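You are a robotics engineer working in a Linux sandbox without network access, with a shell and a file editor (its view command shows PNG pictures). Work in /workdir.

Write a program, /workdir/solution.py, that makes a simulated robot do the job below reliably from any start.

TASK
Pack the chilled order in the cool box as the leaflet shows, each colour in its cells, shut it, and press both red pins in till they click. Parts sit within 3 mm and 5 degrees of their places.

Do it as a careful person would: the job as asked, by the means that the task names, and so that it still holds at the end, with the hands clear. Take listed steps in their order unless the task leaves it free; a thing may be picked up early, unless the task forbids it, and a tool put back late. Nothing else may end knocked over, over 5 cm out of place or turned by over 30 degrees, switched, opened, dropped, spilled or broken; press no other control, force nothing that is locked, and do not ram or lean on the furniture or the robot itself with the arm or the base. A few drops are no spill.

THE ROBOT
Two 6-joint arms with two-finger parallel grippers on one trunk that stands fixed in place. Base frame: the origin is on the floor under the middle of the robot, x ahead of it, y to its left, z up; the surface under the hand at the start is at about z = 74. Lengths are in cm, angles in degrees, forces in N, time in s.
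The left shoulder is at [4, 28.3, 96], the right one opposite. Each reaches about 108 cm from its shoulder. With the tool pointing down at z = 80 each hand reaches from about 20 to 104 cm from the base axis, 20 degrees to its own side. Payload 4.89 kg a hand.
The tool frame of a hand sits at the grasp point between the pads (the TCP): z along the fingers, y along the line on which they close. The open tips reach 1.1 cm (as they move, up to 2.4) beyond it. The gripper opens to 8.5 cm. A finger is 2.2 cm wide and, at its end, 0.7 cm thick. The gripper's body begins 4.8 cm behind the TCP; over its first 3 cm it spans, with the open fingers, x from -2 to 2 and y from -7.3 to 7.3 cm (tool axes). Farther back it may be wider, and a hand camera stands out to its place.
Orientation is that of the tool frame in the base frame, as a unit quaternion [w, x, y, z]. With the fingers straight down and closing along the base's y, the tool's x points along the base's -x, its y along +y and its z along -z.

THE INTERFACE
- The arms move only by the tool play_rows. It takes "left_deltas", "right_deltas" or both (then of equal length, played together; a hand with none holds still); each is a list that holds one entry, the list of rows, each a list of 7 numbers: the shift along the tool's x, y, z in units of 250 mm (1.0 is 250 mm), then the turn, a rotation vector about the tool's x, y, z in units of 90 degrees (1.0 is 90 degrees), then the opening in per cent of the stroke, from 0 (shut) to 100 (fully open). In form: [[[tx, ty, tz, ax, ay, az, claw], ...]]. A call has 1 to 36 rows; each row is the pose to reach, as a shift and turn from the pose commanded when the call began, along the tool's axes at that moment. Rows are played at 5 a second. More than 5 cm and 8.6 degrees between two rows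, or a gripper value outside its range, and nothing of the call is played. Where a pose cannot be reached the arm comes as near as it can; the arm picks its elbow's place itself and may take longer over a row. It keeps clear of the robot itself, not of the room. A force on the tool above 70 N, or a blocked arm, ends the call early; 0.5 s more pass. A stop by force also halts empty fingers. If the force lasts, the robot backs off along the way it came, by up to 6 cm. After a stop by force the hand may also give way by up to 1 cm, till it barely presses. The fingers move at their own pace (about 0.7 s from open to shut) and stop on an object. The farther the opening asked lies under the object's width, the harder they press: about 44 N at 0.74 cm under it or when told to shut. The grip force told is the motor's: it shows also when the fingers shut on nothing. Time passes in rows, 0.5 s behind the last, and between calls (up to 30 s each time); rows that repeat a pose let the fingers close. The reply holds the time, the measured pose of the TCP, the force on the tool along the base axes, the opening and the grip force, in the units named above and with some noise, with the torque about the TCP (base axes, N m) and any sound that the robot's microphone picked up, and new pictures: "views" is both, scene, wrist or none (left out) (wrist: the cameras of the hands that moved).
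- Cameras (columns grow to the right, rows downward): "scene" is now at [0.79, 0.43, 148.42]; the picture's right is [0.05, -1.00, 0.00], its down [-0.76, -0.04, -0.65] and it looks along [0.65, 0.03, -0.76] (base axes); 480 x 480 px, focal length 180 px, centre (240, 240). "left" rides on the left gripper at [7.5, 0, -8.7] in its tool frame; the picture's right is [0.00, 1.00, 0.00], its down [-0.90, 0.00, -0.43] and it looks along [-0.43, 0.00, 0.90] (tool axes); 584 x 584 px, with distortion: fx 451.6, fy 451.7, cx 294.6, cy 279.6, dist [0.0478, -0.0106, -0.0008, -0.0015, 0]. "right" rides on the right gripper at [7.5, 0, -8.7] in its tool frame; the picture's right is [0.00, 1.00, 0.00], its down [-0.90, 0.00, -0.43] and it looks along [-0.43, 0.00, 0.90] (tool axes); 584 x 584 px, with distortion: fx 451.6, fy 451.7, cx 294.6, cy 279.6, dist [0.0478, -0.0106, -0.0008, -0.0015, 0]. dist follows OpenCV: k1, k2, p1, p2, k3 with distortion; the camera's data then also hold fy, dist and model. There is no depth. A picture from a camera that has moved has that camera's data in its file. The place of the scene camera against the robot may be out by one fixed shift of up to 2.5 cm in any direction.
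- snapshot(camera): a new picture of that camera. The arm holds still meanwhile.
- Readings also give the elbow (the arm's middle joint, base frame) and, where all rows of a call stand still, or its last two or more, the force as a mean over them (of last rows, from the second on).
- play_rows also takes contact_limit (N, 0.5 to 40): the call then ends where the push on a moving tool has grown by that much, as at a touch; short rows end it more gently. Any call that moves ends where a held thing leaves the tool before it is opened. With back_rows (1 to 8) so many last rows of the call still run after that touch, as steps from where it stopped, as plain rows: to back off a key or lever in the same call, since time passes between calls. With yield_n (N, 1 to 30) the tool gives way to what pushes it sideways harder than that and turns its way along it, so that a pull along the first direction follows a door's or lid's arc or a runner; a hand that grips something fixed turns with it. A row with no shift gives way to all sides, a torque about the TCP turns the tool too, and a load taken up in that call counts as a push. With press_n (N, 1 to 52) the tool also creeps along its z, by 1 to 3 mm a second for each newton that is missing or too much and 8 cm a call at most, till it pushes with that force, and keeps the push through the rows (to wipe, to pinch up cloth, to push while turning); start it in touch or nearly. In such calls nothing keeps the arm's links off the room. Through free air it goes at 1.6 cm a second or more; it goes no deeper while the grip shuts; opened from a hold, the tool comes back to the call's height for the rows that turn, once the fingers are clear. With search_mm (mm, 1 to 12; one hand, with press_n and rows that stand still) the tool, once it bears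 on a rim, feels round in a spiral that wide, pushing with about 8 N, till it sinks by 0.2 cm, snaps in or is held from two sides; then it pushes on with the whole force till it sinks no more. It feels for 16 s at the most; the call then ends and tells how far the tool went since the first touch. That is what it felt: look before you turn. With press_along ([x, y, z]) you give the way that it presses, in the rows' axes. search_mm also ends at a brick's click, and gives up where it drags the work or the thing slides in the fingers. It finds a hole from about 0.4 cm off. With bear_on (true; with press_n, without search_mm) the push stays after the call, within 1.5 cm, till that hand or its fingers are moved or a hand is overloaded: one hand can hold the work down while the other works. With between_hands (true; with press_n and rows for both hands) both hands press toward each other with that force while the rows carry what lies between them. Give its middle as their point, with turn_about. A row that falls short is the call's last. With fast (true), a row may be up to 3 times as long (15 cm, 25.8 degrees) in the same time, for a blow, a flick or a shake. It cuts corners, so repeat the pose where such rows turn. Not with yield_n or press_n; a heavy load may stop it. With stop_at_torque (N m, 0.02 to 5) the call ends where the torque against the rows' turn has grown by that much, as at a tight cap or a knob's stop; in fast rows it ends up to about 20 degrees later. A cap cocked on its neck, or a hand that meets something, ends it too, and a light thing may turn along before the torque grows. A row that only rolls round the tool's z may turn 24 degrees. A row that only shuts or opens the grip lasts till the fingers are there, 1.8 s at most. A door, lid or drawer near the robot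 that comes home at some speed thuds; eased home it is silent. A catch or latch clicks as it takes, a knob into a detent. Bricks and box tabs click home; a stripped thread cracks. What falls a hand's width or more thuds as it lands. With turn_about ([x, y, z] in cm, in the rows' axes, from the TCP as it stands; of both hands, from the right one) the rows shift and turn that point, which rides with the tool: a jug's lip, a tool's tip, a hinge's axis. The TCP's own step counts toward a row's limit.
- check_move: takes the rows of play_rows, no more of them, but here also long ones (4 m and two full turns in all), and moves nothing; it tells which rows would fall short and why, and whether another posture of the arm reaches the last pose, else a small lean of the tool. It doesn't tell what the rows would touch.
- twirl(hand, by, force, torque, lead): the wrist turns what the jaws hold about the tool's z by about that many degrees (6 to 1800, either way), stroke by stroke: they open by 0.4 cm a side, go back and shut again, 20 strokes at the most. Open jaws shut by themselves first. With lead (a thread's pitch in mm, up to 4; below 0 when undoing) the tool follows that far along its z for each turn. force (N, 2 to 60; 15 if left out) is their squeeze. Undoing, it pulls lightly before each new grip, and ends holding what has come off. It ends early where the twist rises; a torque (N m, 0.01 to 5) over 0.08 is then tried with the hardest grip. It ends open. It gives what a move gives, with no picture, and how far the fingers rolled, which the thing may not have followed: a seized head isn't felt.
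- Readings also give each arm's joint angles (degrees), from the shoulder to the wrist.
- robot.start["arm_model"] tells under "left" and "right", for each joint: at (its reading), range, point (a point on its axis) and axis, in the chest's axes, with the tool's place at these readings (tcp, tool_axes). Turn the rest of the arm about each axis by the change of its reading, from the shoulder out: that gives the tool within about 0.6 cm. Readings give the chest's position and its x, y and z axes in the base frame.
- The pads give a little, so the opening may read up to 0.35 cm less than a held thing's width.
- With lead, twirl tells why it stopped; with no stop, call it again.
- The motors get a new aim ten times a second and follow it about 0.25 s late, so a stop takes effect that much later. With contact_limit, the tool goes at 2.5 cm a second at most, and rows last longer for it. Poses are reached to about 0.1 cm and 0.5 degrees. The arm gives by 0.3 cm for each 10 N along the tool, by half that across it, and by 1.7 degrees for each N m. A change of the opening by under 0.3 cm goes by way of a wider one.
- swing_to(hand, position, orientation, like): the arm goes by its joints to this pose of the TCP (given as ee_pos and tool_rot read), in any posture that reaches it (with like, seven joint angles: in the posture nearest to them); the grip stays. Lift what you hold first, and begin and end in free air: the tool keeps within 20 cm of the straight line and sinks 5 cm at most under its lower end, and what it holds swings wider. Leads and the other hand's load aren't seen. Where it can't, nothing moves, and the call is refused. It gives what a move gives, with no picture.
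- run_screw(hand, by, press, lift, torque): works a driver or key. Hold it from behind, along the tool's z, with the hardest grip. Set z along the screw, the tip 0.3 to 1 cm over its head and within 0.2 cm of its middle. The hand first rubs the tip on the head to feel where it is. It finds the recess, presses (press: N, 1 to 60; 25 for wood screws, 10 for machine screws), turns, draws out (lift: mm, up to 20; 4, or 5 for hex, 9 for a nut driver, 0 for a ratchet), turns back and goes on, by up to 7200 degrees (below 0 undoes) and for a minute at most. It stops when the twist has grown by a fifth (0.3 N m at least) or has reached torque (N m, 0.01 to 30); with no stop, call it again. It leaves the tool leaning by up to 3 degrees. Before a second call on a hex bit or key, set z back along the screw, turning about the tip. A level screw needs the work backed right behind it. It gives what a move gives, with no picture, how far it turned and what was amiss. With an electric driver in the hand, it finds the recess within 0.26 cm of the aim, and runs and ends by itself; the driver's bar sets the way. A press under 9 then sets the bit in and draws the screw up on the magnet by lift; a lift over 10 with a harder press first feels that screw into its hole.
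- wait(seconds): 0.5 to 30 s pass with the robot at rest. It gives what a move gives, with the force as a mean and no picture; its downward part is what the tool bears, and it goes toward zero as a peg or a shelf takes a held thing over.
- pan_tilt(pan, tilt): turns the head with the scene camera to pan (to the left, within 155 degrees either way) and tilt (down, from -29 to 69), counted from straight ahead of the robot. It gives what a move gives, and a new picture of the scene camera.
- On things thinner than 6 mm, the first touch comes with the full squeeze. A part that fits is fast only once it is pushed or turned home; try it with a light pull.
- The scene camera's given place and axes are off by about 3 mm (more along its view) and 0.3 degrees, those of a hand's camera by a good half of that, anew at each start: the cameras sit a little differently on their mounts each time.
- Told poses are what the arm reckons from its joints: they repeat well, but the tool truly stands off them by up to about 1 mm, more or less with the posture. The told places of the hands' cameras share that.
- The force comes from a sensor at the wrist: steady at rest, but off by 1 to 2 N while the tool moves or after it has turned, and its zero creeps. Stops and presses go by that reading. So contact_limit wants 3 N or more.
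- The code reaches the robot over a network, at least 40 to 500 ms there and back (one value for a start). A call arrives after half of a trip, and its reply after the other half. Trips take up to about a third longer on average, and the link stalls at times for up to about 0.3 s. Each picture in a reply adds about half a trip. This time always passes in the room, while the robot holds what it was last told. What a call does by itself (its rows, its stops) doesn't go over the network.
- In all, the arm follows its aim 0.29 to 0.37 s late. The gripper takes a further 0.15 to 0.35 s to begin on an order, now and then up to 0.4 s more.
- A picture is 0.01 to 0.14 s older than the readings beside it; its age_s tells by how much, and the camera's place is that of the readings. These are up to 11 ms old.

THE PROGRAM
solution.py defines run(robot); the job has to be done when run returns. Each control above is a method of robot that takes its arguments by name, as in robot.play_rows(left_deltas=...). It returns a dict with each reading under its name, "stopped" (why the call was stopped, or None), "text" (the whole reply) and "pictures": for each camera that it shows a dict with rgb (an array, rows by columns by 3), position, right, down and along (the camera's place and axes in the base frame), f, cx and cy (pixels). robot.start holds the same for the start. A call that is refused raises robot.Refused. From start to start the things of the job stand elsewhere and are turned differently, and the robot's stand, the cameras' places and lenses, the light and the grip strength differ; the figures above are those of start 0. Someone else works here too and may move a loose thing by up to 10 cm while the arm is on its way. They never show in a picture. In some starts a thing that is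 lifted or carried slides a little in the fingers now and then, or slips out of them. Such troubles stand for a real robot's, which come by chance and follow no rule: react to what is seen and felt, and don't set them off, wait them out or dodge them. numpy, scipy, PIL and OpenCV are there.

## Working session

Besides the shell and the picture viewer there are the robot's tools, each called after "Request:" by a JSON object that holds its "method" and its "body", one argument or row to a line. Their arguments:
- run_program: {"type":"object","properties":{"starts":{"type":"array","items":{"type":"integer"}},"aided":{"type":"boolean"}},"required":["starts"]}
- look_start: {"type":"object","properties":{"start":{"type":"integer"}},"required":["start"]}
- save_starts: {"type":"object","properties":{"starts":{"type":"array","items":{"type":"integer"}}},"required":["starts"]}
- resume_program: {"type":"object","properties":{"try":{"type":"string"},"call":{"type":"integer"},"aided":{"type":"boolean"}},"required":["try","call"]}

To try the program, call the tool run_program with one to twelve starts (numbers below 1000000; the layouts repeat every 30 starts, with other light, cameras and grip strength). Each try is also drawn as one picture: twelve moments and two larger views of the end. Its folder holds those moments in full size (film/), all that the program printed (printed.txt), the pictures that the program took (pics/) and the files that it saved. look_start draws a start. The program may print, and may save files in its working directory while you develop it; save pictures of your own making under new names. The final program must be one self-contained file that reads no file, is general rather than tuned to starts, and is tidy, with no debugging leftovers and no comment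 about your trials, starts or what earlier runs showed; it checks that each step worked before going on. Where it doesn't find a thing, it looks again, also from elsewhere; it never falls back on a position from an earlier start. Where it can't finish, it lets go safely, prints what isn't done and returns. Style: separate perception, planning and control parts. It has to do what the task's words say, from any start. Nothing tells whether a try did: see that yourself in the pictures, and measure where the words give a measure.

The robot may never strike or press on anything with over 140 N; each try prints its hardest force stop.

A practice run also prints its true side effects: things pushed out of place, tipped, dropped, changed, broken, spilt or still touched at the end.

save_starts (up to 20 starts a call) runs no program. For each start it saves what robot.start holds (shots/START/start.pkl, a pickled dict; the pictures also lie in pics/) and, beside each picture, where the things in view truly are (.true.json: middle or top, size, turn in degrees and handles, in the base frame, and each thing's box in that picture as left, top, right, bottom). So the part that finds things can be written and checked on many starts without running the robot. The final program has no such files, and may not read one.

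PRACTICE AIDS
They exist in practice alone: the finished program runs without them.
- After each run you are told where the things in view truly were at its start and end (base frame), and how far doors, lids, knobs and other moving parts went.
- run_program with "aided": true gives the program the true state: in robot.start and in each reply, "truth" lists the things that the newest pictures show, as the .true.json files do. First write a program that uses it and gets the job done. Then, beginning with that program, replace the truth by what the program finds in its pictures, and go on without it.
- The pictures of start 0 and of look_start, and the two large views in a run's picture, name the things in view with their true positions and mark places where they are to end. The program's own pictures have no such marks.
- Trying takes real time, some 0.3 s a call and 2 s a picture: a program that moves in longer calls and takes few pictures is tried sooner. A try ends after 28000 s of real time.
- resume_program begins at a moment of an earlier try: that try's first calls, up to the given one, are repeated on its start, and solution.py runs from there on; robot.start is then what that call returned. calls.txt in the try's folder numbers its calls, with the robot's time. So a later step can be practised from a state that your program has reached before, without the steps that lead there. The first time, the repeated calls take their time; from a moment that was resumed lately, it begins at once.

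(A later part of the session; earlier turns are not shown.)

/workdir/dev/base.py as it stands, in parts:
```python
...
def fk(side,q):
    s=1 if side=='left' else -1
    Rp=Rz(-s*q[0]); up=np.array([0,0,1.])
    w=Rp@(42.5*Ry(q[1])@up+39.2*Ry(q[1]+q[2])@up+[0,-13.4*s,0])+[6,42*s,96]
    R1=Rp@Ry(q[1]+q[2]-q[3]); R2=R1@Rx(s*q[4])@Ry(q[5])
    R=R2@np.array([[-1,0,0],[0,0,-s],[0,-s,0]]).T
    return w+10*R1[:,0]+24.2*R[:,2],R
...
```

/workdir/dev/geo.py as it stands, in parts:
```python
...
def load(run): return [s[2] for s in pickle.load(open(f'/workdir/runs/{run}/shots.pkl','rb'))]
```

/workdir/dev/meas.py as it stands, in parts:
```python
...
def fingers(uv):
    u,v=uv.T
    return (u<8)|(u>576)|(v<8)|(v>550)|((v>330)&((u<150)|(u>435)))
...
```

View /workdir/tmp/m.png

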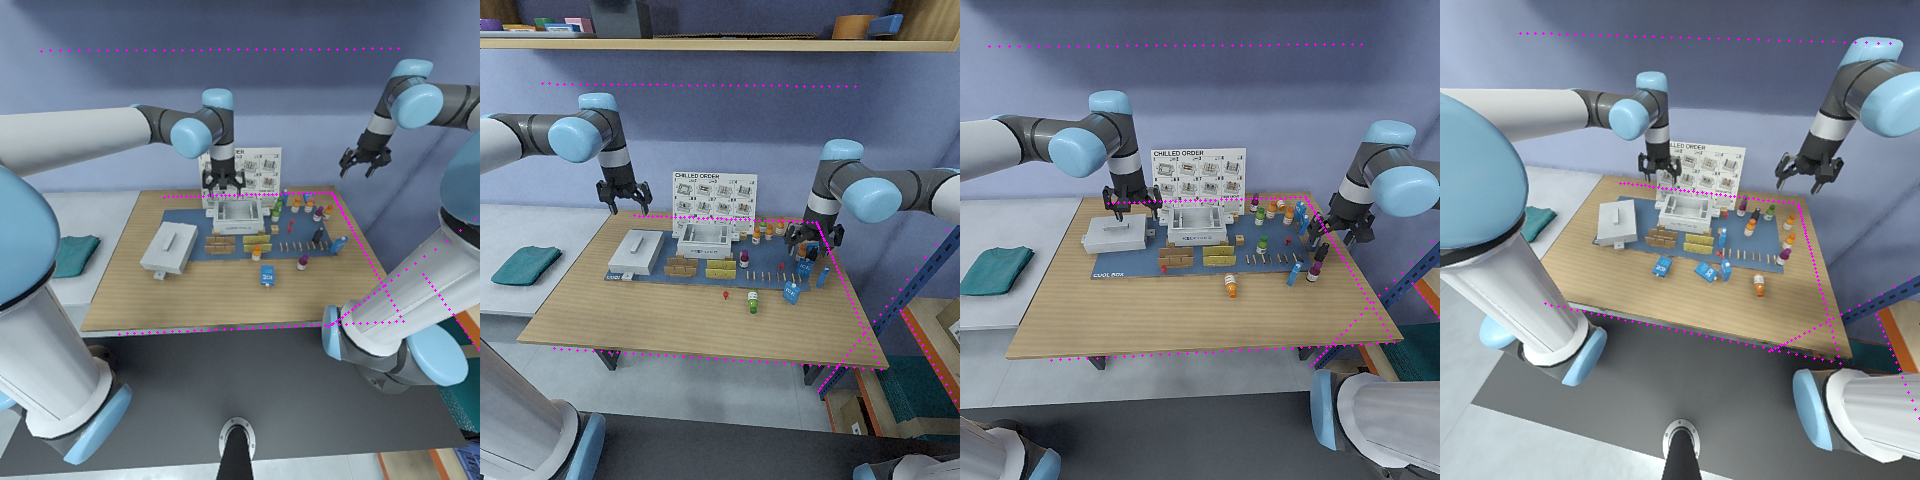

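```bash
mkdir -p /workdir/src; cd /workdir
cat > src/10_geometry.py <<'E'
"""Packs the chilled order into the cool box as its leaflet shows, shuts it and pins the lid.

Lengths are in cm, angles in degrees, forces in N. A pose is a 4 x 4 matrix. The "station" frame
has its origin on the floor under the middle of the cool box, x away from the robot, y to the left.

The file has five parts: geometry, models, perception, planning and control; the job comes last.
"""
from dataclasses import dataclass
from functools import cached_property, lru_cache
from itertools import product

import cv2
import numpy as np
from scipy.spatial import ConvexHull
from scipy.spatial.transform import Rotation

# ======================================================================================
# Geometry
# ======================================================================================

UP = np.array([0.0, 0.0, 1.0])


def unit(v):
    return v / np.maximum(np.linalg.norm(v, axis=-1, keepdims=True), 1e-12)


def shift(x=0.0, y=0.0, z=0.0):
    pose = np.eye(4)
    pose[:3, 3] = x, y, z
    return pose


def turn(axis, degrees):
    """The rotation about 'x', 'y' or 'z' as a pose; an array of angles gives an array of poses."""
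    angle = np.radians(degrees)
    i, j = {"x": (1, 2), "y": (2, 0), "z": (0, 1)}[axis]
    pose = np.broadcast_to(np.eye(4), np.shape(angle) + (4, 4)).copy()
    pose[..., i, i] = pose[..., j, j] = np.cos(angle)
    pose[..., j, i] = np.sin(angle)
    pose[..., i, j] = -np.sin(angle)
    return pose


def twist(step):
    """The pose that shifts by step[:3] and turns by the rotation vector step[3:] (radians)."""
    pose = shift(*step[:3])
    pose[:3, :3] = Rotation.from_rotvec(step[3:]).as_matrix()
    return pose


def step_of(pose):
    """The inverse of twist."""
    return np.r_[pose[:3, 3], Rotation.from_matrix(pose[:3, :3]).as_rotvec()]


def inverse(pose):
    return np.linalg.inv(pose)


def apply(pose, points):
    """Points (n x 3) carried by one pose or by an array of poses."""
    return np.asarray(points, float) @ np.swapaxes(pose[..., :3, :3], -1, -2) + pose[..., None, :3, 3]


def moved(pose, offset):
    """The pose shifted along the base axes."""
    return shift(*offset) @ pose


def angle_between(a, b):
    return np.degrees(np.arccos(np.clip(np.sum(unit(a) * unit(b), axis=-1), -1.0, 1.0)))


def straight(start, end, spacing=4.0, turn_spacing=7.0):
    """Evenly spaced poses on the straight way from start (left out) to end."""
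    step = step_of(inverse(start) @ end)
    count = int(max(np.linalg.norm(step[:3]) / spacing, np.degrees(np.linalg.norm(step[3:])) / turn_spacing)) + 1
    return np.array([start @ twist(step * k / count) for k in range(1, count + 1)])


class Piece:
    """A convex piece of one colour (tone)."""

    def __init__(self, points, tone):
        points = np.unique(np.round(points, 6), axis=0)
        hull = ConvexHull(points)
        self.tone = tone
        self.corners = points[hull.vertices]
        self.planes = np.unique(hull.equations.round(5) + 0.0, axis=0)
        normals = hull.equations[:, :3]
        self.edges = np.array([
            [*points[np.delete(simplex, k)], normals[face], normals[other]]
            for face, simplex in enumerate(hull.simplices)
            for k, other in enumerate(hull.neighbors[face])
            if face < other and normals[face] @ normals[other] < 0.9999])

    def distance(self, points):
        """A lower bound on the distance of the points from the piece; below zero inside it."""
        return (points @ self.planes[:, :3].T + self.planes[:, 3]).max(axis=-1)

    def hides(self, points, eye, skin=0.03):
        """Whether the piece lies between each point and the eye."""
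        near = points @ self.planes[:, :3].T + self.planes[:, 3] + skin
        slope = self.planes[:, :3] @ eye + self.planes[:, 3] + skin - near
        crossing = -near / np.where(np.abs(slope) < 1e-9, 1e-9, slope)
        enters = np.where(slope <= -1e-9, crossing, 0.0).max(axis=1)
        leaves = np.where(slope > -1e-9, crossing, 1.0).min(axis=1)
        return np.maximum(enters, 0.0) < np.minimum(leaves, 1.0)


def block(xs, ys, zs, tone=None, rounding=0.0):
    """A box between the given bounds, with rounded edges if asked for."""
    bounds = np.sort([xs, ys, zs], axis=1)
    octant = unit(np.array([d for d in product(range(3), repeat=3) if sum(d) == 2] + [(1, 1, 1)], float))
    points = [bounds.mean(axis=1) + np.array(signs) * (np.ptp(bounds, axis=1) / 2 + rounding * (octant - 1))
              for signs in product((-1, 1), repeat=3)]
    return Piece(np.vstack(points), tone)


def lathe(profile, tone, x=0.0, y=0.0, sides=24):
    """A piece turned about the upright through x, y; the profile lists (radius, height)."""
    angles = np.linspace(0, 2 * np.pi, sides, endpoint=False)
    return Piece([(x + r * np.cos(a), y + r * np.sin(a), z) for r, z in profile for a in angles], tone)


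def both(half):
    return -half, half


class Shape:
    """A rigid thing made of convex pieces."""

    def __init__(self, *pieces):
        self.pieces = pieces
        self.corners = np.vstack([piece.corners for piece in pieces])
        self.low, self.high = self.corners.min(axis=0), self.corners.max(axis=0)
        self.middle = (self.low + self.high) / 2
        self.radius = np.linalg.norm(self.corners - self.middle, axis=1).max()

    def distance(self, points):
        return np.min([piece.distance(points) for piece in self.pieces], axis=0)

    def hides(self, points, eye):
        return np.any([piece.hides(points, eye) for piece in self.pieces], axis=0)

    @cached_property
    def edge_samples(self):
        """Points on the edges, with direction, both face normals, the length stood for and the piece's number."""
        rows = []
        for number, piece in enumerate(self.pieces):
            for a, b, first, second in piece.edges:
                length = np.linalg.norm(b - a)
                count = int(length / 0.35) + 1
                rows += [np.r_[a + (b - a) * (k + 0.5) / count, unit(b - a), first, second, length / count, number]
                         for k in range(count)]
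        rows = np.array(rows)
        across = 0.02 * unit(rows[:, 6:9] - rows[:, 9:12])
        seam = np.zeros(len(rows), bool)
        for number, piece in enumerate(self.pieces):
            alike = np.array([other.tone == piece.tone for other in self.pieces])[rows[:, 13].astype(int)]
            covered = np.minimum(piece.distance(rows[:, :3] + across), piece.distance(rows[:, :3] - across)) < -0.005
            seam |= covered & alike & (rows[:, 13] != number)
        return rows[~seam]

    @cached_property
    def skin(self):
        """Well spread points on the surface, for collision checks."""
        points = np.vstack([self.corners, self.edge_samples[:, :3]])
        _, first = np.unique(np.round(points / max(0.6, self.radius / 7)), axis=0, return_index=True)
        return points[first]


class Body:
    """A shape at a pose."""

    def __init__(self, shape, pose):
        self.shape, self.pose = shape, pose

    @property
    def middle(self):
        return apply(self.pose, [self.shape.middle])[0]

    def distance(self, points, radii=0.0, far=3.0):
        """The gap between the body and each of the balls, counted up to far."""
        local = apply(inverse(self.pose), points)
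        radii = np.broadcast_to(radii, len(local))
        gap = np.full(len(local), far)
        near = np.maximum(self.shape.low - local, local - self.shape.high).max(axis=1) < radii + far
        if near.any():
            gap[near] = np.minimum(self.shape.distance(local[near]) - radii[near], far)
        return gap

    def hides(self, points, eye):
        """Whether the body lies between each point and the eye."""
        sight = points - eye
        reach = np.clip(sight @ (self.middle - eye) / np.sum(sight ** 2, axis=1), 0.0, 1.0)
        near = np.linalg.norm(eye + reach[:, None] * sight - self.middle, axis=1) < self.shape.radius
        hidden = np.zeros(len(points), bool)
        if near.any():
            back = inverse(self.pose)
            hidden[near] = self.shape.hides(apply(back, points[near]), apply(back, [eye])[0])
        return hidden


E
cat > src/20_models.py <<'E'
# ======================================================================================
# Models: the parts, the station, the leaflet's plan and the robot
# ======================================================================================

TABLE_Z, BOARD_Z, FLOOR_Z, RIM_Z, LIP_Z = 74.0, 75.2, 76.7, 82.65, 83.45
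TABLE_X, TABLE_Y = (-48.7, 30.0), (-61.5, 57.8)
BOARD_X, BOARD_Y = (-23.1, 10.5), (-43.8, 39.65)
CELL_PITCH, HOLE_Y, LID_EAR = 4.2, 13.8, 1.35
STRIP_RACKS = {"brown strip": [(-14.0, 8.5), (-19.0, 8.5)], "yellow strip": [(-14.0, -8.0), (-19.0, -8.0)]}
PIN_HOLDERS = [(-7.5, -17.5), (7.5, -17.5)]


@dataclass(frozen=True)
class Grip:
    """A place where the pads may close on a part: on its axis, at this height."""
    height: float
    width: float
    depth: float                # from that place to the fingertips
    spins: tuple = ()           # the hand's possible turns about the axis; none listed means any


@dataclass(frozen=True, eq=False)
class Kind:
    """A kind of part. Its frame has the origin under its foot and z along its upright axis."""
    name: str
    tone: str
    shape: Shape
    grips: tuple
    rests: tuple                # the ways it can rest on a level surface, as rotations
    is_round: bool
    entry: float                # how deep it sits in its place
    lean_limit: float = 35.0    # of the hand against its axis while it is put in

    def resting(self, rest, x, y, yaw, surface):
        """Its pose with its middle over x, y, resting on a surface of that height."""
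        pose = turn("z", yaw) @ rest
        middle = apply(pose, [self.shape.middle])[0]
        return moved(pose, (x - middle[0], y - middle[1], surface - apply(pose, self.shape.corners)[:, 2].min()))


UPRIGHT, ON_SIDE, ON_EDGE = np.eye(4), turn("y", 90), turn("x", 90)


def juice_bottle(name, tone):
    shape = Shape(lathe([(1.52, 0.0), (1.78, 0.3), (1.78, 1.15)], tone),
                  lathe([(1.79, 1.15), (1.79, 4.25)], "white"),
                  lathe([(1.78, 4.25), (1.78, 5.45), (1.35, 6.35), (0.85, 7.2)], tone),
                  lathe([(1.2, 7.2), (1.2, 8.7), (1.1, 8.8)], tone))
    return Kind(name, tone, shape, (Grip(8.0, 2.4, 0.85), Grip(4.6, 3.56, 1.0)), (UPRIGHT, ON_SIDE), True, 5.0)


def grid_strip(name, tone, length, slots):
    """A strip along x, with two slots between the given heights."""
    half, cut = length / 2, CELL_PITCH / 2
    web = (0.0, slots[0]) if slots[0] > 0 else (slots[1], 5.0)
    teeth = [(-half, -cut - 0.18), both(cut - 0.18), (cut + 0.18, half)]
    shape = Shape(block(both(half), both(0.15), web, tone), *[block(xs, both(0.15), slots, tone) for xs in teeth])
    return Kind(name, tone, shape, (Grip(4.1, 0.3, 0.9, (0, 180)),), (UPRIGHT, ON_EDGE), False, 5.0, 20.0)


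def ears(zs):
    """The two ears of the box or the lid, with their holes."""
    return [piece for side in (-1, 1) for piece in (
        block(both(2.0), (side * 11.6, side * 15.3), zs, "white"),
        lathe([(0.45, zs[1] - 0.1), (0.45, zs[1])], "hole", y=side * HOLE_Y, sides=16))]


CARROT = juice_bottle("carrot juice", "orange")
KALE = juice_bottle("kale juice", "green")
BEET = juice_bottle("beet juice", "purple")
LOGGER = Kind("temperature logger", "dark",
              Shape(lathe([(1.42, 0.0), (1.73, 0.3), (1.73, 5.8), (1.19, 6.6)], "dark"),
                    lathe([(1.19, 6.6), (1.19, 8.4), (1.0, 8.6)], "dark")),
              (Grip(7.8, 2.4, 0.85), Grip(4.6, 3.46, 1.0)), (UPRIGHT, ON_SIDE), True, 5.0)
ICE = Kind("ice block", "ice",
           Shape(block(both(1.05), both(2.8), (0.0, 8.4), "ice", rounding=0.42),
                 lathe([(0.68, 8.4), (0.68, 9.05)], "white", sides=16)),
           (Grip(7.55, 2.1, 0.7, (90, 270)), Grip(6.6, 2.1, 1.2, (90, 270)), Grip(7.2, 5.6, 0.7, (0, 180)),
            Grip(6.0, 5.6, 0.6, (0, 180))),
           (UPRIGHT, ON_SIDE, ON_EDGE), False, 6.75, 25.0)
BROWN = grid_strip("brown strip", "brown", 13.25, (2.5, 5.0))
YELLOW = grid_strip("yellow strip", "yellow", 12.15, (0.0, 2.5))
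LID = Kind("lid", "white",
           Shape(block(both(8.33), both(11.62), (0.0, 5.03), "white"),
                 block(both(1.17), both(4.97), (5.03, 7.0), "white"), *ears((0.0, LID_EAR))),
           (Grip(6.3, 2.4, 0.9, (90, 270)),), (UPRIGHT,), False, 3.2, 20.0)
PIN = Kind("pin", "red",
           Shape(lathe([(0.23, 0.0), (0.4, 0.45), (0.4, 2.6)], "red", sides=16),
                 lathe([(1.0, 2.6), (1.0, 3.9), (0.9, 4.0)], "red")),
           (Grip(3.3, 2.0, 0.55),), (UPRIGHT, turn("y", 73.5)), True, 2.6, 75.0)


def cell(row, column):
    return shift(row * CELL_PITCH, column * CELL_PITCH, FLOOR_Z)


# The leaflet's steps in their order: a kind of part and its places in the station frame.
LEAFLET = [
    (BROWN, [cell(side / 2, 0) @ turn("z", 90) for side in (1, -1)]),
    (YELLOW, [cell(0, side / 2) for side in (1, -1)]),
    (ICE, [shift(x, y, FLOOR_Z) @ turn("z", 90) for y in (8.3, -8.3) for x in (3.23, -3.23)]),
    (LOGGER, [cell(0, 0)]),
    (KALE, [cell(1, 0), cell(-1, 0)]),
    (BEET, [cell(0, 1), cell(0, -1)]),
    (CARROT, [cell(row, column) for row in (1, -1) for column in (1, -1)]),
    (LID, [shift(0, 0, RIM_Z)]),
    (PIN, [shift(0, side * HOLE_Y, RIM_Z + LID_EAR - 2.6) for side in (-1, 1)]),
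]


def cool_box():
    pieces = [block(both(8.33), both(11.62), (BOARD_Z, FLOOR_Z), "white"), *ears((RIM_Z - 1.4, RIM_Z))]
    for s in (-1, 1):
        pieces += [block((s * 6.17, s * 8.33), both(11.62), (BOARD_Z, RIM_Z), "white"),
                   block(both(8.33), (s * 9.45, s * 11.62), (BOARD_Z, RIM_Z), "white"),
                   block((s * 6.17, s * 6.93), both(10.2), (RIM_Z, LIP_Z), "white"),
                   block(both(6.93), (s * 9.45, s * 10.2), (RIM_Z, LIP_Z), "white"),
                   block(both(6.17), (s * 6.67, s * 7.15), (FLOOR_Z, FLOOR_Z + 5), "white"),
                   block(both(0.3), (s * 7.15, s * 9.45), (FLOOR_Z, FLOOR_Z + 5), "white")]
        pieces += [block(xs, (s * 6.15, s * 6.67), (FLOOR_Z, FLOOR_Z + 5), "white")
                   for xs in ((-6.17, -2.28), both(1.92), (2.28, 6.17))]
    return Shape(*pieces)


def fittings():
    """The wooden things on the board: strip racks, ice racks, pin holders and the box's corner blocks."""
    shapes = [Shape(*[block((x + s * 0.2, x + s * 0.8), (y - 4.4, y + 4.4), (BOARD_Z, 76.3), "wood") for s in (-1, 1)])
              for places in STRIP_RACKS.values() for x, y in places]
    shapes.append(Shape(*[block((-19.8, -15.8), (y - 0.22, y + 0.22), (BOARD_Z, 76.5), "wood")
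                          for first in (-19.15, -25.3, -31.4, -37.55) for y in (first, first - 2.68)]))
    shapes += [Shape(block((x - 1.6, x + 1.6), (y - 1.6, y + 1.6), (BOARD_Z, 78.2), "wood")) for x, y in PIN_HOLDERS]
    shapes += [Shape(block((a * 8.4, a * 9.4), (b * 9.0, b * 12.7), (BOARD_Z, 77.2), "wood"),
                     block((a * 5.7, a * 9.4), (b * 11.7, b * 12.7), (BOARD_Z, 77.2), "wood"))
               for a, b in product((-1, 1), repeat=2)]
    return shapes


BOX = cool_box()
TABLE = Shape(block((TABLE_X[0], TABLE_X[1] + 10), (TABLE_Y[0], 150.0), (60.0, TABLE_Z), "wood"))
BOARD = Shape(block(BOARD_X, BOARD_Y, (TABLE_Z, BOARD_Z), "mat"))
LEAFLET_STAND = Shape(Piece([(x, y, z) for y in (-22.8, 19.2) for x, z in ((11.2, 74.0), (25.8, 100.6), (30.0, 74.0))],
                            "white"))
ROOM = [Shape(block((-160.0, -33.0), (-110.0, -63.8), (0.0, 200.0))),       # storage rack
        Shape(block((32.0, 60.0), (-110.0, 150.0), (0.0, 200.0))),          # back wall
        Shape(block((-160.0, 60.0), (-130.0, -100.0), (0.0, 200.0))),       # side wall
        Shape(block((-10.0, 60.0), (-70.0, 150.0), (144.0, 200.0)))]        # wall shelf
ON_TABLE = [BOX, LEAFLET_STAND, *fittings()]

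SIDES = {"left": 1, "right": -1}
UPPER_ARM, FOREARM, ARM_OFFSET, WRIST_LINK, HAND_LINK = 42.5, 39.2, 13.4, 10.0, 24.2
JOINT_LOW = np.array([-100.0, -60.0, 14.0, -50.0, 22.0, -168.0])
JOINT_HIGH = np.array([100.0, 100.0, 152.0, 260.0, 158.0, 168.0])
STROKE = 8.5
POINTING_DOWN = turn("y", 180)


def shoulder(side):
    return np.array([6.0, 42.0 * SIDES[side], 96.0])


def arm_frames(side, joints):
    """The frames at the shoulder, elbow, first wrist joint and tool, for joint angles (... x 6)."""
    s, q = SIDES[side], np.moveaxis(np.asarray(joints, float), -1, 0)
    upper = shift(*shoulder(side)) @ turn("z", -s * q[0]) @ turn("y", q[1])
    elbow = upper @ shift(z=UPPER_ARM) @ turn("y", q[2])
    wrist = elbow @ shift(0, -s * ARM_OFFSET, FOREARM) @ turn("y", -q[3])
    tool = (wrist @ shift(WRIST_LINK) @ turn("x", s * q[4]) @ turn("y", q[5]) @ turn("x", s * 90) @ turn("z", 180)
            @ shift(z=HAND_LINK))
    return upper, elbow, wrist, tool


def arm_joints(side, tool):
    """The joint angles, elbow up, for tool poses (... x 4 x 4); NaN where the arm cannot take the pose."""
    s, along = SIDES[side], tool[..., :3, 2]
    centre = tool[..., :3, 3] - HAND_LINK * along - shoulder(side)
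    with np.errstate(invalid="ignore"):
        pan = (np.arctan2(centre[..., 1], centre[..., 0])
               + s * np.arcsin(ARM_OFFSET / np.hypot(centre[..., 0], centre[..., 1])))
        ahead = np.stack([np.cos(pan), np.sin(pan), 0 * pan], axis=-1)
        across = np.cross(UP, ahead)
        link = unit(np.cross(along, across))
        wrist = centre - WRIST_LINK * link
        out, high = np.sum(wrist * ahead, axis=-1), wrist[..., 2]
        bend = np.arccos((out ** 2 + high ** 2 - UPPER_ARM ** 2 - FOREARM ** 2) / (2 * UPPER_ARM * FOREARM))
        lift = np.arctan2(out, high) - np.arctan2(FOREARM * np.sin(bend), UPPER_ARM + FOREARM * np.cos(bend))
        pitch = lift + bend + np.arctan2(link[..., 2], np.sum(link * ahead, axis=-1))
        sway = np.arccos(-s * np.sum(along * across, axis=-1))
        roll = -s * np.arctan2(np.sum(link * tool[..., :3, 1], axis=-1), -np.sum(link * tool[..., :3, 0], axis=-1))
        joints = np.degrees(np.stack([-s * pan, lift, bend, pitch, sway, roll], axis=-1))
        possible = np.all((joints >= JOINT_LOW) & (joints <= JOINT_HIGH), axis=-1)
    return np.where(possible[..., None], joints, np.nan)


def fingertip(opening):
    """How far the fingertips reach beyond the TCP."""
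    return float(np.interp(opening, [0.0, 1.2, 2.4, 4.0, 5.6, 7.0, 8.5], [2.39, 2.42, 2.38, 2.23, 1.96, 1.6, 1.07]))


@lru_cache(maxsize=None)
def hand_balls(opening):
    """Balls (x, y, z, radius) in the tool frame that fill the gripper, with its camera."""
    half, tip = opening / 2, fingertip(opening)
    knuckle, heel = np.array([half + 0.9, tip - 4.4]), np.array([half + 2.5, tip - 4.9])
    crank = np.array([5.4 + opening * 0.13, -6.4 - opening * 0.3])
    finger = [(x, half + y, tip, 0.0) for x in (-1.1, 0.0, 1.1) for y in (0.0, 0.7)]
    finger += [(x, half + 0.35, tip - z, 0.35) for x in (-0.78, 0.0, 0.78) for z in (0.35, 1.0, 1.7, 2.4, 3.2)]
    finger += [(x, half + 0.95, tip - z, 0.35) for x in (-0.35, 0.35) for z in (1.05, 1.8, 2.6, 3.3)]
    finger += [(x, *(knuckle + k * ((1.3, -6.8) - knuckle)), 0.85) for x in (-1.2, 0.0, 1.2) for k in (0, 0.3, 0.6)]
    finger += [(x, *(heel + k * (crank - heel)), 0.95) for x in (-0.6, 0.6) for k in (0, 0.25, 0.5, 0.75, 1)]
    body = [(0.0, y, -6.9, 2.2) for y in (-2.2, 0.0, 2.2)] + [(0.0, 0.0, -z, 4.4) for z in (12, 15, 18)]
    body += [(-4.3, y, -z, 1.9) for y in (-0.8, 0.8) for z in (8.4, 10.3)]
    camera = [(5.3, 0.0, -11.0, 1.5)] + [(8.1, y, -9.2, 2.3) for y in (-1.0, 1.0)]
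    return np.array(finger + [(x, -y, z, r) for x, y, z, r in finger] + body + camera)


def link_balls(side, joints):
    """Centres (... x n x 3) and radii of balls that fill the arm's links with a margin; the wrist comes first."""
    s = SIDES[side]
    upper, elbow, wrist, tool = arm_frames(side, joints)
    groups = [(tool, [(0, 0, -z) for z in (21, 24, 27)], 5.0),
              (wrist, [(x, 0, 0) for x in (-2, 2, 6)] + [(0, s * y, 0) for y in (4, 8, 12, 15)], 5.0),
              (elbow, [(0, -s * 0.7, z) for z in np.linspace(8, FOREARM, 11)], 5.0),
              (upper, [(0, -s * y, UPPER_ARM) for y in (0, 7, 14)], 7.0),
              (upper, [(0, -s * 13.8, z) for z in np.linspace(0, 36, 7)], 6.5)]
    return (np.concatenate([apply(frame, centres) for frame, centres, _ in groups], axis=-2),
            np.concatenate([np.full(len(centres), radius) for _, centres, radius in groups]))


E
cat > build.py <<'E'
import glob,sys
s=''.join(open(f).read() for f in sorted(glob.glob('/workdir/src/*.py')))
open('/workdir/dev/sol.py','w').write(s)
for extra in sys.argv[1:]: s+='\n\n'+open(f'/workdir/dev/{extra}.py').read()
open('/workdir/solution.py','w').write(s)
E
python3 build.py; cd dev; python3 - <<'E'
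import time;t=time.time()
from sol import *
print(time.time()-t)
import base
np.set_printoptions(precision=2,suppress=True)
for side in SIDES:
    q=np.array([20,30,80,100,70,50.]); T=arm_frames(side,q)[3]; p,R=base.fk(side,q); print(abs(T[:3,3]-p).max(),abs(T[:3,:3]-R).max(),arm_joints(side,T))
for k in (CARROT,LOGGER,ICE,BROWN,LID,PIN): print(k.name,len(k.shape.edge_samples),len(k.shape.skin),sum(len(p.planes) for p in k.shape.pieces))
print(len(BOX.edge_samples),time.time()-t,len(hand_balls(3.)))
E
```

```text
1.2753231525421143
7.105427357601002e-15 2.220446049250313e-16 [ 20.  30.  80. 100.  70.  50.]
7.105427357601002e-15 4.440892098500626e-16 [ 20.  30.  80. 100.  70.  50.]
carrot juice 1176 304 240
temperature logger 864 316 132
ice block 664 146 96
brown strip 294 44 24
lid 840 116 60
pin 368 73 116
1960 1.5315523147583008 109
```

```bash
cd /workdir; python3 - <<'E'
s=open('src/20_models.py').read()
s=s.replace('''ON_TABLE = [BOX, LEAFLET_STAND, *fittings()]
''','''ON_TABLE = [BOX, LEAFLET_STAND, *fittings()]
CLUTTER = Shape(block(TABLE_X, TABLE_Y, (TABLE_Z, 85.0)))                   # where loose things may be
''')
s=s.replace('''POINTING_DOWN = turn("y", 180)
''','''POINTING_DOWN = turn("y", 180)
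TRUNK = Body(Shape(block((-20.0, 22.0), both(55.0), (0.0, 82.0)), block(both(8.0), both(7.0), (0.0, 160.0))), np.eye(4))
''')
s+='''class Part(Body):
    """A part of the order, where it was last seen."""

    def __init__(self, kind, pose):
        super().__init__(kind.shape, pose)
        self.kind = kind
        self.packed = False

    @property
    def tilt(self):
        return angle_between(self.pose[:3, 2], UP)


class Scene:
    """What is known of the workplace: where the station is, and the parts found so far."""

    def __init__(self, station):
        self.station = station
        self.parts = []

    def bodies(self, shapes):
        return [Body(shape, self.station) for shape in shapes]

    def obstacles(self, without=None):
        return [TRUNK, *self.bodies([TABLE, BOARD, *ON_TABLE, *ROOM]), *(p for p in self.parts if p is not without)]

    def local(self, points):
        return apply(inverse(self.station), points)

    def surface(self, point):
        """The height of the board or the table under a point."""
        x, y, _ = self.local([point])[0]
        return BOARD_Z if BOARD_X[0] < x < BOARD_X[1] and BOARD_Y[0] < y < BOARD_Y[1] else TABLE_Z


'''
open('src/20_models.py','w').write(s)
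E
cat > src/40_planning.py <<'E'
# ======================================================================================
# Planning: clearance, routes, viewpoints, grasps and the moves that bring a part to its place
# ======================================================================================

PARKED = {"left": np.array([-22.0, -18.0, 108.0, 90.0, 90.0, 0.0]), "right": np.array([0.0, -25.0, 112.0, 87.0, 90.0, 0.0])}
PICK_PLAY, RELEASE_PLAY = 1.3, 0.6      # how much wider than the part the fingers are opened
STANDOFF = 3.5                          # the last stretch of an approach runs along the fingers
LEANS = np.arange(-135, 136, 7.5)


class Trouble(Exception):
    """A step that did not work out."""


@dataclass(frozen=True)
class Load:
    """A part in the fingers, with its pose in the tool frame."""
    kind: Kind
    grip: Grip
    in_hand: np.ndarray

    @property
    def skin(self):
        return apply(self.in_hand, self.kind.shape.skin)


@dataclass(frozen=True)
class Hold:
    """One way in which a hand can take or set down a part at a given pose."""
    side: str
    grip: Grip
    lean: float
    pose: np.ndarray
    tool: np.ndarray
    cost: float


def clearance(side, joints, opening, bodies, load=None, other=None):
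    """The smallest gap, up to 3 cm, between the arm (with its load) and the bodies, for each posture."""
    gaps = np.full(len(joints), -np.inf)
    possible = ~np.isnan(joints[:, 0])
    if not possible.any():
        return gaps
    tools = arm_frames(side, joints[possible])[3]
    balls = hand_balls(round(opening, 1))
    if load is not None:
        balls = np.vstack([balls, np.pad(load.skin, ((0, 0), (0, 1)))])
    links, link_radii = link_balls(side, joints[possible])
    centres = np.concatenate([apply(tools, balls[:, :3]), links], axis=1)
    radii = np.r_[balls[:, 3], link_radii]

    def gap_to(mine, theirs, their_radii):
        apart = np.linalg.norm(centres[:, mine, None] - theirs[..., None, :, :], axis=-1)
        return (apart - radii[mine, None] - their_radii).min(axis=(1, 2))

    big = np.flatnonzero(radii > 0.9)
    gap = np.minimum(3.0, gap_to(big[big < len(balls)], links[:, 10:], link_radii[10:]))
    if other is not None:
        gap = np.minimum(gap, gap_to(big, *other))
    flat, flat_radii = centres.reshape(-1, 3), np.tile(radii, len(centres))
    low = flat[:, 2] - flat_radii
    order = np.argsort(low)
    for body in bodies:
        top = apply(body.pose, body.shape.corners)[:, 2].max()
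        near = order[:np.searchsorted(low, top + 3.0, sorter=order)]
        np.minimum.at(gap, near // len(radii), body.distance(flat[near], flat_radii[near]))
    gaps[possible] = gap
    return gaps


def arm_balls(side, joints):
    """The whole arm as balls, for the other arm to keep away from."""
    centres, radii = link_balls(side, joints)
    hand = apply(arm_frames(side, joints)[3], [(0, 0, -4), (0, 0, -13)])
    return np.vstack([centres, hand]), np.r_[radii, 11.0, 11.0]


def opposite(side):
    return "left" if side == "right" else "right"


def sweep(side, start, end):
    """Postures on the straight way in joint space, one row of motion apart."""
    tools = arm_frames(side, np.linspace(start, end, 13))[3]
    travel = np.linalg.norm(np.diff(tools[:, :3, 3], axis=0), axis=1).max() * 12
    rotation = np.degrees(Rotation.from_matrix(inverse(tools[:-1])[:, :3, :3] @ tools[1:, :3, :3]).magnitude()).max() * 12
    return np.linspace(start, end, int(max(travel / 4.4, rotation / 7.8)) + 2)[1:]


def lifted(side, tool, rise):
    """The pose so much higher, drawn in toward the shoulder as far as the arm's reach demands; or None."""
    inward = unit((shoulder(side) - tool[:3, 3]) * (1, 1, 0))
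    options = np.array([moved(tool, rise * UP + draw * inward) for draw in np.linspace(0, rise, 9)])
    reachable = np.flatnonzero(~np.isnan(arm_joints(side, options)[:, 0]))
    return options[reachable[0]] if len(reachable) else None


class Planner:
    """Plans for one arm at a time; the other one is taken to be parked."""

    def __init__(self, scene):
        self.scene = scene

    def gaps(self, side, tools, opening, bodies, load=None):
        parked = arm_balls(opposite(side), PARKED[opposite(side)])
        return clearance(side, arm_joints(side, tools), opening, bodies, load, parked)

    def transit_bodies(self, without=None):
        return self.scene.obstacles(without) + self.scene.bodies([CLUTTER])

    def route(self, side, start, end, opening, other, load=None, without=None):
        """Tool poses that lead from one posture to another above everything on the table."""
        bodies = self.transit_bodies(without)
        nodes = [start, end]
        for joints, rise in product((start, end), (5.0, 12.0, 20.0)):
            tool = lifted(side, arm_frames(side, joints)[3], rise)
            if tool is not None:
                nodes.append(arm_joints(side, tool))
        nodes += [np.array([pan, 10.0, 85.0, 95.0, 90.0, roll])
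                  for pan in {start[0], end[0], 15.0} for roll in {start[5], end[5]}]
        margin = min(1.2, clearance(side, np.array([start, end]), opening, bodies, load, other).min() - 0.2)
        queue, settled = [(0, (0,))], set()
        while queue:
            queue.sort()
            rows, way = queue.pop(0)
            if way[-1] in settled:
                continue
            if len(way) > 1:
                stretch = sweep(side, nodes[way[-2]], nodes[way[-1]])
                if clearance(side, stretch, opening, bodies, load, other).min() < margin:
                    continue
            if way[-1] == 1:
                return arm_frames(side, np.vstack([sweep(side, nodes[a], nodes[b]) for a, b in zip(way, way[1:])]))[3]
            settled.add(way[-1])
            queue += [(rows + 1 + len(sweep(side, nodes[way[-1]], nodes[k])), way + (k,))
                      for k in range(len(nodes)) if k not in settled]
        raise Trouble(f"the {side} arm has no free way")

    def way_out(self, side, tool, opening, load=None, without=None, rise=0.0):
        """The corners of the way from a low pose up to where the hand can travel freely, or None.

        An empty hand first backs off along its fingers; a loaded one first goes straight up by rise."""
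        corners = [tool, moved(tool, rise * UP) if load is not None else tool @ shift(z=-STANDOFF)]
        tops = [top for top in (lifted(side, corners[1], extra) for extra in np.arange(0.0, 20.0, 1.0)) if top is not None]
        if not tops:
            return None
        free = np.flatnonzero(self.gaps(side, np.array(tops), opening, self.transit_bodies(without), load) > 1.0)
        if not len(free):
            return None
        corners.append(tops[free[0]])
        way = np.vstack([corners[1:2], straight(corners[1], corners[2], 1.0)])
        if self.gaps(side, way, opening, self.scene.obstacles(without), load).min() < -0.1:
            return None
        return corners

    def viewpoint(self, side, mount, target, distance, heading, lean, avoid=()):
        """A tool pose whose camera sees the target, as near as may be to the view asked for; or None.

        The camera looks along the heading; lean tips the hand that way. Lines of sight to avoid may be listed."""
        turns, tips, extra = np.array(list(product(range(-180, 180, 15), range(-20, 51, 10), (-3, 0, 5)))).T
        rotations = turn("z", heading + turns) @ turn("y", -(lean + tips)) @ POINTING_DOWN
        sight = (rotations @ mount)[:, :3, :3] @ (0.0, -np.sin(np.radians(8)), np.cos(np.radians(8)))
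        eyes = target - (distance + extra)[:, None] * sight
        tools = rotations.copy()
        tools[:, :3, 3] = eyes - rotations[:, :3, :3] @ mount[:3, 3]
        cost = np.abs(turns) / 30 + np.abs(tips) / 12 + np.abs(extra) / 4
        for line in avoid:
            cost += np.maximum(0.0, 30.0 - angle_between(sight, line)) / 5
        cost[np.isnan(arm_joints(side, tools)[:, 0])] = np.inf
        order = np.argsort(cost)[:np.isfinite(cost).sum()]
        screens = [body for body in self.scene.obstacles() if body.distance(np.array([target]))[0] > 0.5]
        for batch in np.array_split(order, len(order) // 20 + 1):
            for k, gap in zip(batch, self.gaps(side, tools[batch], STROKE, self.transit_bodies())):
                if gap > 1.5 and not any(body.hides(np.array([target]), eyes[k])[0] for body in screens):
                    return tools[k]
        return None


E
cat > src/50_control.py <<'E'
# ======================================================================================
# Control: one arm with its gripper and camera
# ======================================================================================


class Dropped(Trouble):
    """The part has left the fingers."""


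class Arm:
    """Moves one arm and keeps its latest readings."""

    def __init__(self, robot, side):
        self.robot, self.side = robot, side
        self.opening = STROKE
        self.load = None
        self.read(robot.start)
        self.camera = Camera(robot.start["pictures"][side], self.tool)

    def read(self, reply):
        w, x, y, z = reply[f"{self.side}_tool_rot"]
        self.tool = shift(*reply[f"{self.side}_ee_pos"])
        self.tool[:3, :3] = Rotation.from_quat([x, y, z, w]).as_matrix()
        self.joints = np.delete(reply[f"{self.side}_joint angles"], 2)
        self.force = np.array(reply[f"{self.side}_contact_force"])
        self.width = reply[f"{self.side}_grip_width"]
        self.squeeze = reply[f"{self.side}_grasp_force"]
        self.reply = reply

    def play(self, poses, rest=1, look=False, **options):
        """Plays the tool poses, then rests for some rows. Returns why the robot stopped early, if it did."""
        poses = list(poses) + [poses[-1]] * rest
        while poses:
            batch, poses = (poses, []) if len(poses) <= 22 else (poses[:20], poses[20:])
            steps = [step_of(inverse(self.tool) @ pose) for pose in batch]
            rows = [[*map(float, step[:3] / 25), *map(float, step[3:] / (np.pi / 2)), 100 * self.opening / STROKE]
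                    for step in steps]
            if look and not poses:
                options["views"] = "wrist"
            self.read(self.robot.play_rows(**{f"{self.side}_deltas": [rows]}, **options))
            if self.reply["stopped"]:
                return self.reply["stopped"]
        return None

    def follow(self, poses, look=False):
        """Plays poses through free air; anything in the way is trouble."""
        stopped = self.play(poses, rest=2 if look else 1, look=look)
        if stopped:
            raise Trouble(f"the {self.side} arm was stopped: {stopped}")
        if np.linalg.norm(self.tool[:3, 3] - poses[-1][:3, 3]) > 1.0:
            raise Trouble(f"the {self.side} arm fell short")

    def view(self):
        """The picture that came with the last move, or else a new one."""
        pictures = self.reply.get("pictures") or {}
        if self.side not in pictures:
            pictures = self.robot.snapshot(camera=self.side)["pictures"]
        return View(pictures[self.side], self.camera, self.width)


E
cat > src/30_perception.py <<'E'
class Camera:
    def __init__(self, picture, tool):
        self.mount = inverse(tool) @ told_pose(picture)
def told_pose(picture):
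    pose = shift(*picture["position"])
    pose[:3, :3] = Rotation.from_matrix(np.array([picture["right"], picture["down"], picture["along"]]).T).as_matrix()
    return pose
class View:
    def __init__(self, picture, camera, width): self.picture=picture; self.width=width
E
cat > dev/survey.py <<'E'
import pickle,time
BOXV={'left':[((0,0,82),28,0,-10),((0,0,82),27,-70,0),((0,0,82),27,-140,0),((0,0,82),28,70,0)],
      'right':[((0,-5,82),28,30,0),((0,-5,82),27,100,0),((0,-5,82),28,-40,0),((0,-5,82),28,160,0)]}
SURV={'left':[((-27,8,74),42,0,0),((-24,36,74),42,0,0),((-4,32,75),42,0,0),((-10,28,75),42,-80,0),((-28,14,75),42,-80,0)],
      'right':[((-28,-14,74),42,0,0),((-26,-42,74),42,-10,0),((-8,-26,75),42,0,0),((-4,-46,75),42,-20,0),((12,-36,75),40,-10,10),((4,-32,75),42,80,0),((-20,-28,75),42,80,0),((-4,-42,75),42,-80,0)]}
def run(robot):
    t=[x for x in robot.start['truth'] if 'brown' in x['name']][0]['centre']
    scene=Scene(shift(t[0]+14,t[1]-8.5,0)); P=Planner(scene)
    arms={s:Arm(robot,s) for s in SIDES}
    out=[]
    def go(a,q,look=False):
        o=arms[opposite(a.side)]
        a.follow(P.route(a.side,a.joints,q,STROKE,arm_balls(o.side,o.joints)),look)
    t0=time.time()
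    go(arms['right'],PARKED['right'])
    for s in('left','right'):
        a=arms[s]
        for tag,L in(('box',BOXV),('surv',SURV)):
          for tg,d,h,l in L[s]:
            T=P.viewpoint(s,a.camera.mount,apply(scene.station,[tg])[0],d,h,l)
            if T is None: print('no view',s,tg,h); continue
            go(a,arm_joints(s,T),True); v=a.view()
            out.append(dict(tag=tag,side=s,pic=v.picture,tool=a.tool,width=a.width,want=T))
        go(a,PARKED[s])
    pickle.dump((robot.start,out),open('survey.pkl','wb'))
    print('wall',round(time.time()-t0),'cpu',round(time.process_time()),'start',round(t0)%100000)
E
python3 build.py survey; cd dev; python3 - <<'E'
from sol import *
import time
exec(open('survey.py').read())
np.set_printoptions(precision=1,suppress=True)
d=pickle.load(open('../shots/0/start.pkl','rb')); m=Arm(type('r',(),{'start':d}),'left').camera.mount
for s in SIDES: print(arm_frames(s,PARKED[s])[3][:3,3])
for c in((84.3,12),(69.3,-3),(69.3,12),(79.3,-3)):
    scene=Scene(shift(*c,0)); P=Planner(scene); t=time.time()
    for s in SIDES:
        q=PARKED[s]; o=arm_balls(opposite(s),PARKED[opposite(s)]); L=[]
        for tg,dd,h,l in BOXV[s]+SURV[s]:
            T=P.viewpoint(s,m,apply(scene.station,[tg])[0],dd,h,l)
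            if T is None: L.append(None); continue
            r=P.route(s,q,arm_joints(s,T),STROKE,o); q=arm_joints(s,T)
            L.append((int(round(np.degrees(np.arctan2(-T[1,0],-T[0,0])))),int(round(angle_between(T[:3,2],-UP))),len(r)))
        print(c,s,clearance(s,PARKED[s][None],8.5,P.transit_bodies(),None,o),L)
    print(time.time()-t)
E
```

```text
[ 44.5  43.1 112.2]
[ 37.2 -28.6 112.4]
(84.3, 12) left [3.] [(0, 0, 16), (-70, 0, 9), (-140, 0, 9), (70, 0, 27), (0, 0, 10), (0, 0, 7), (0, 0, 5), (-80, 0, 11), (-80, 0, 6)]
(84.3, 12) right [2.8] [(30, 10, 15), (100, 20, 10), (-10, 10, 15), (175, 10, 24), (0, 0, 23), (-10, 0, 7), (0, 0, 6), (-20, 0, 5), (-10, 10, 4), (80, 0, 12), (80, 0, 8), (-80, 0, 21)]
1.0052595138549805Traceback (most recent call last):
  File "<stdin>", line 14, in <module>
  File "/workdir/dev/sol.py", line 616, in route
    raise Trouble(f"the {side} arm has no free way")
sol.Trouble: the left arm has no free way
```

```bash
cd /workdir && cat build.py && wc -l src/* dev/*.py
```

```text
import glob,sys
s=''.join(open(f).read() for f in sorted(glob.glob('/workdir/src/*.py')))
open('/workdir/dev/sol.py','w').write(s)
for extra in sys.argv[1:]: s+='\n\n'+open(f'/workdir/dev/{extra}.py').read()
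open('/workdir/solution.py','w').write(s)
  205 src/10_geometry.py
  265 src/20_models.py
    9 src/30_perception.py
  178 src/40_planning.py
   60 src/50_control.py
   75 dev/base.py
   41 dev/geo.py
   22 dev/kin0.py
   21 dev/m_box.py
   17 dev/m_box2.py
   16 dev/m_it.py
   19 dev/m_lid.py
   61 dev/m_rev.py
   15 dev/m_room.py
   31 dev/m_room2.py
   69 dev/meas.py
   11 dev/mont.py
  717 dev/sol.py
   26 dev/survey.py
 1858 total
```

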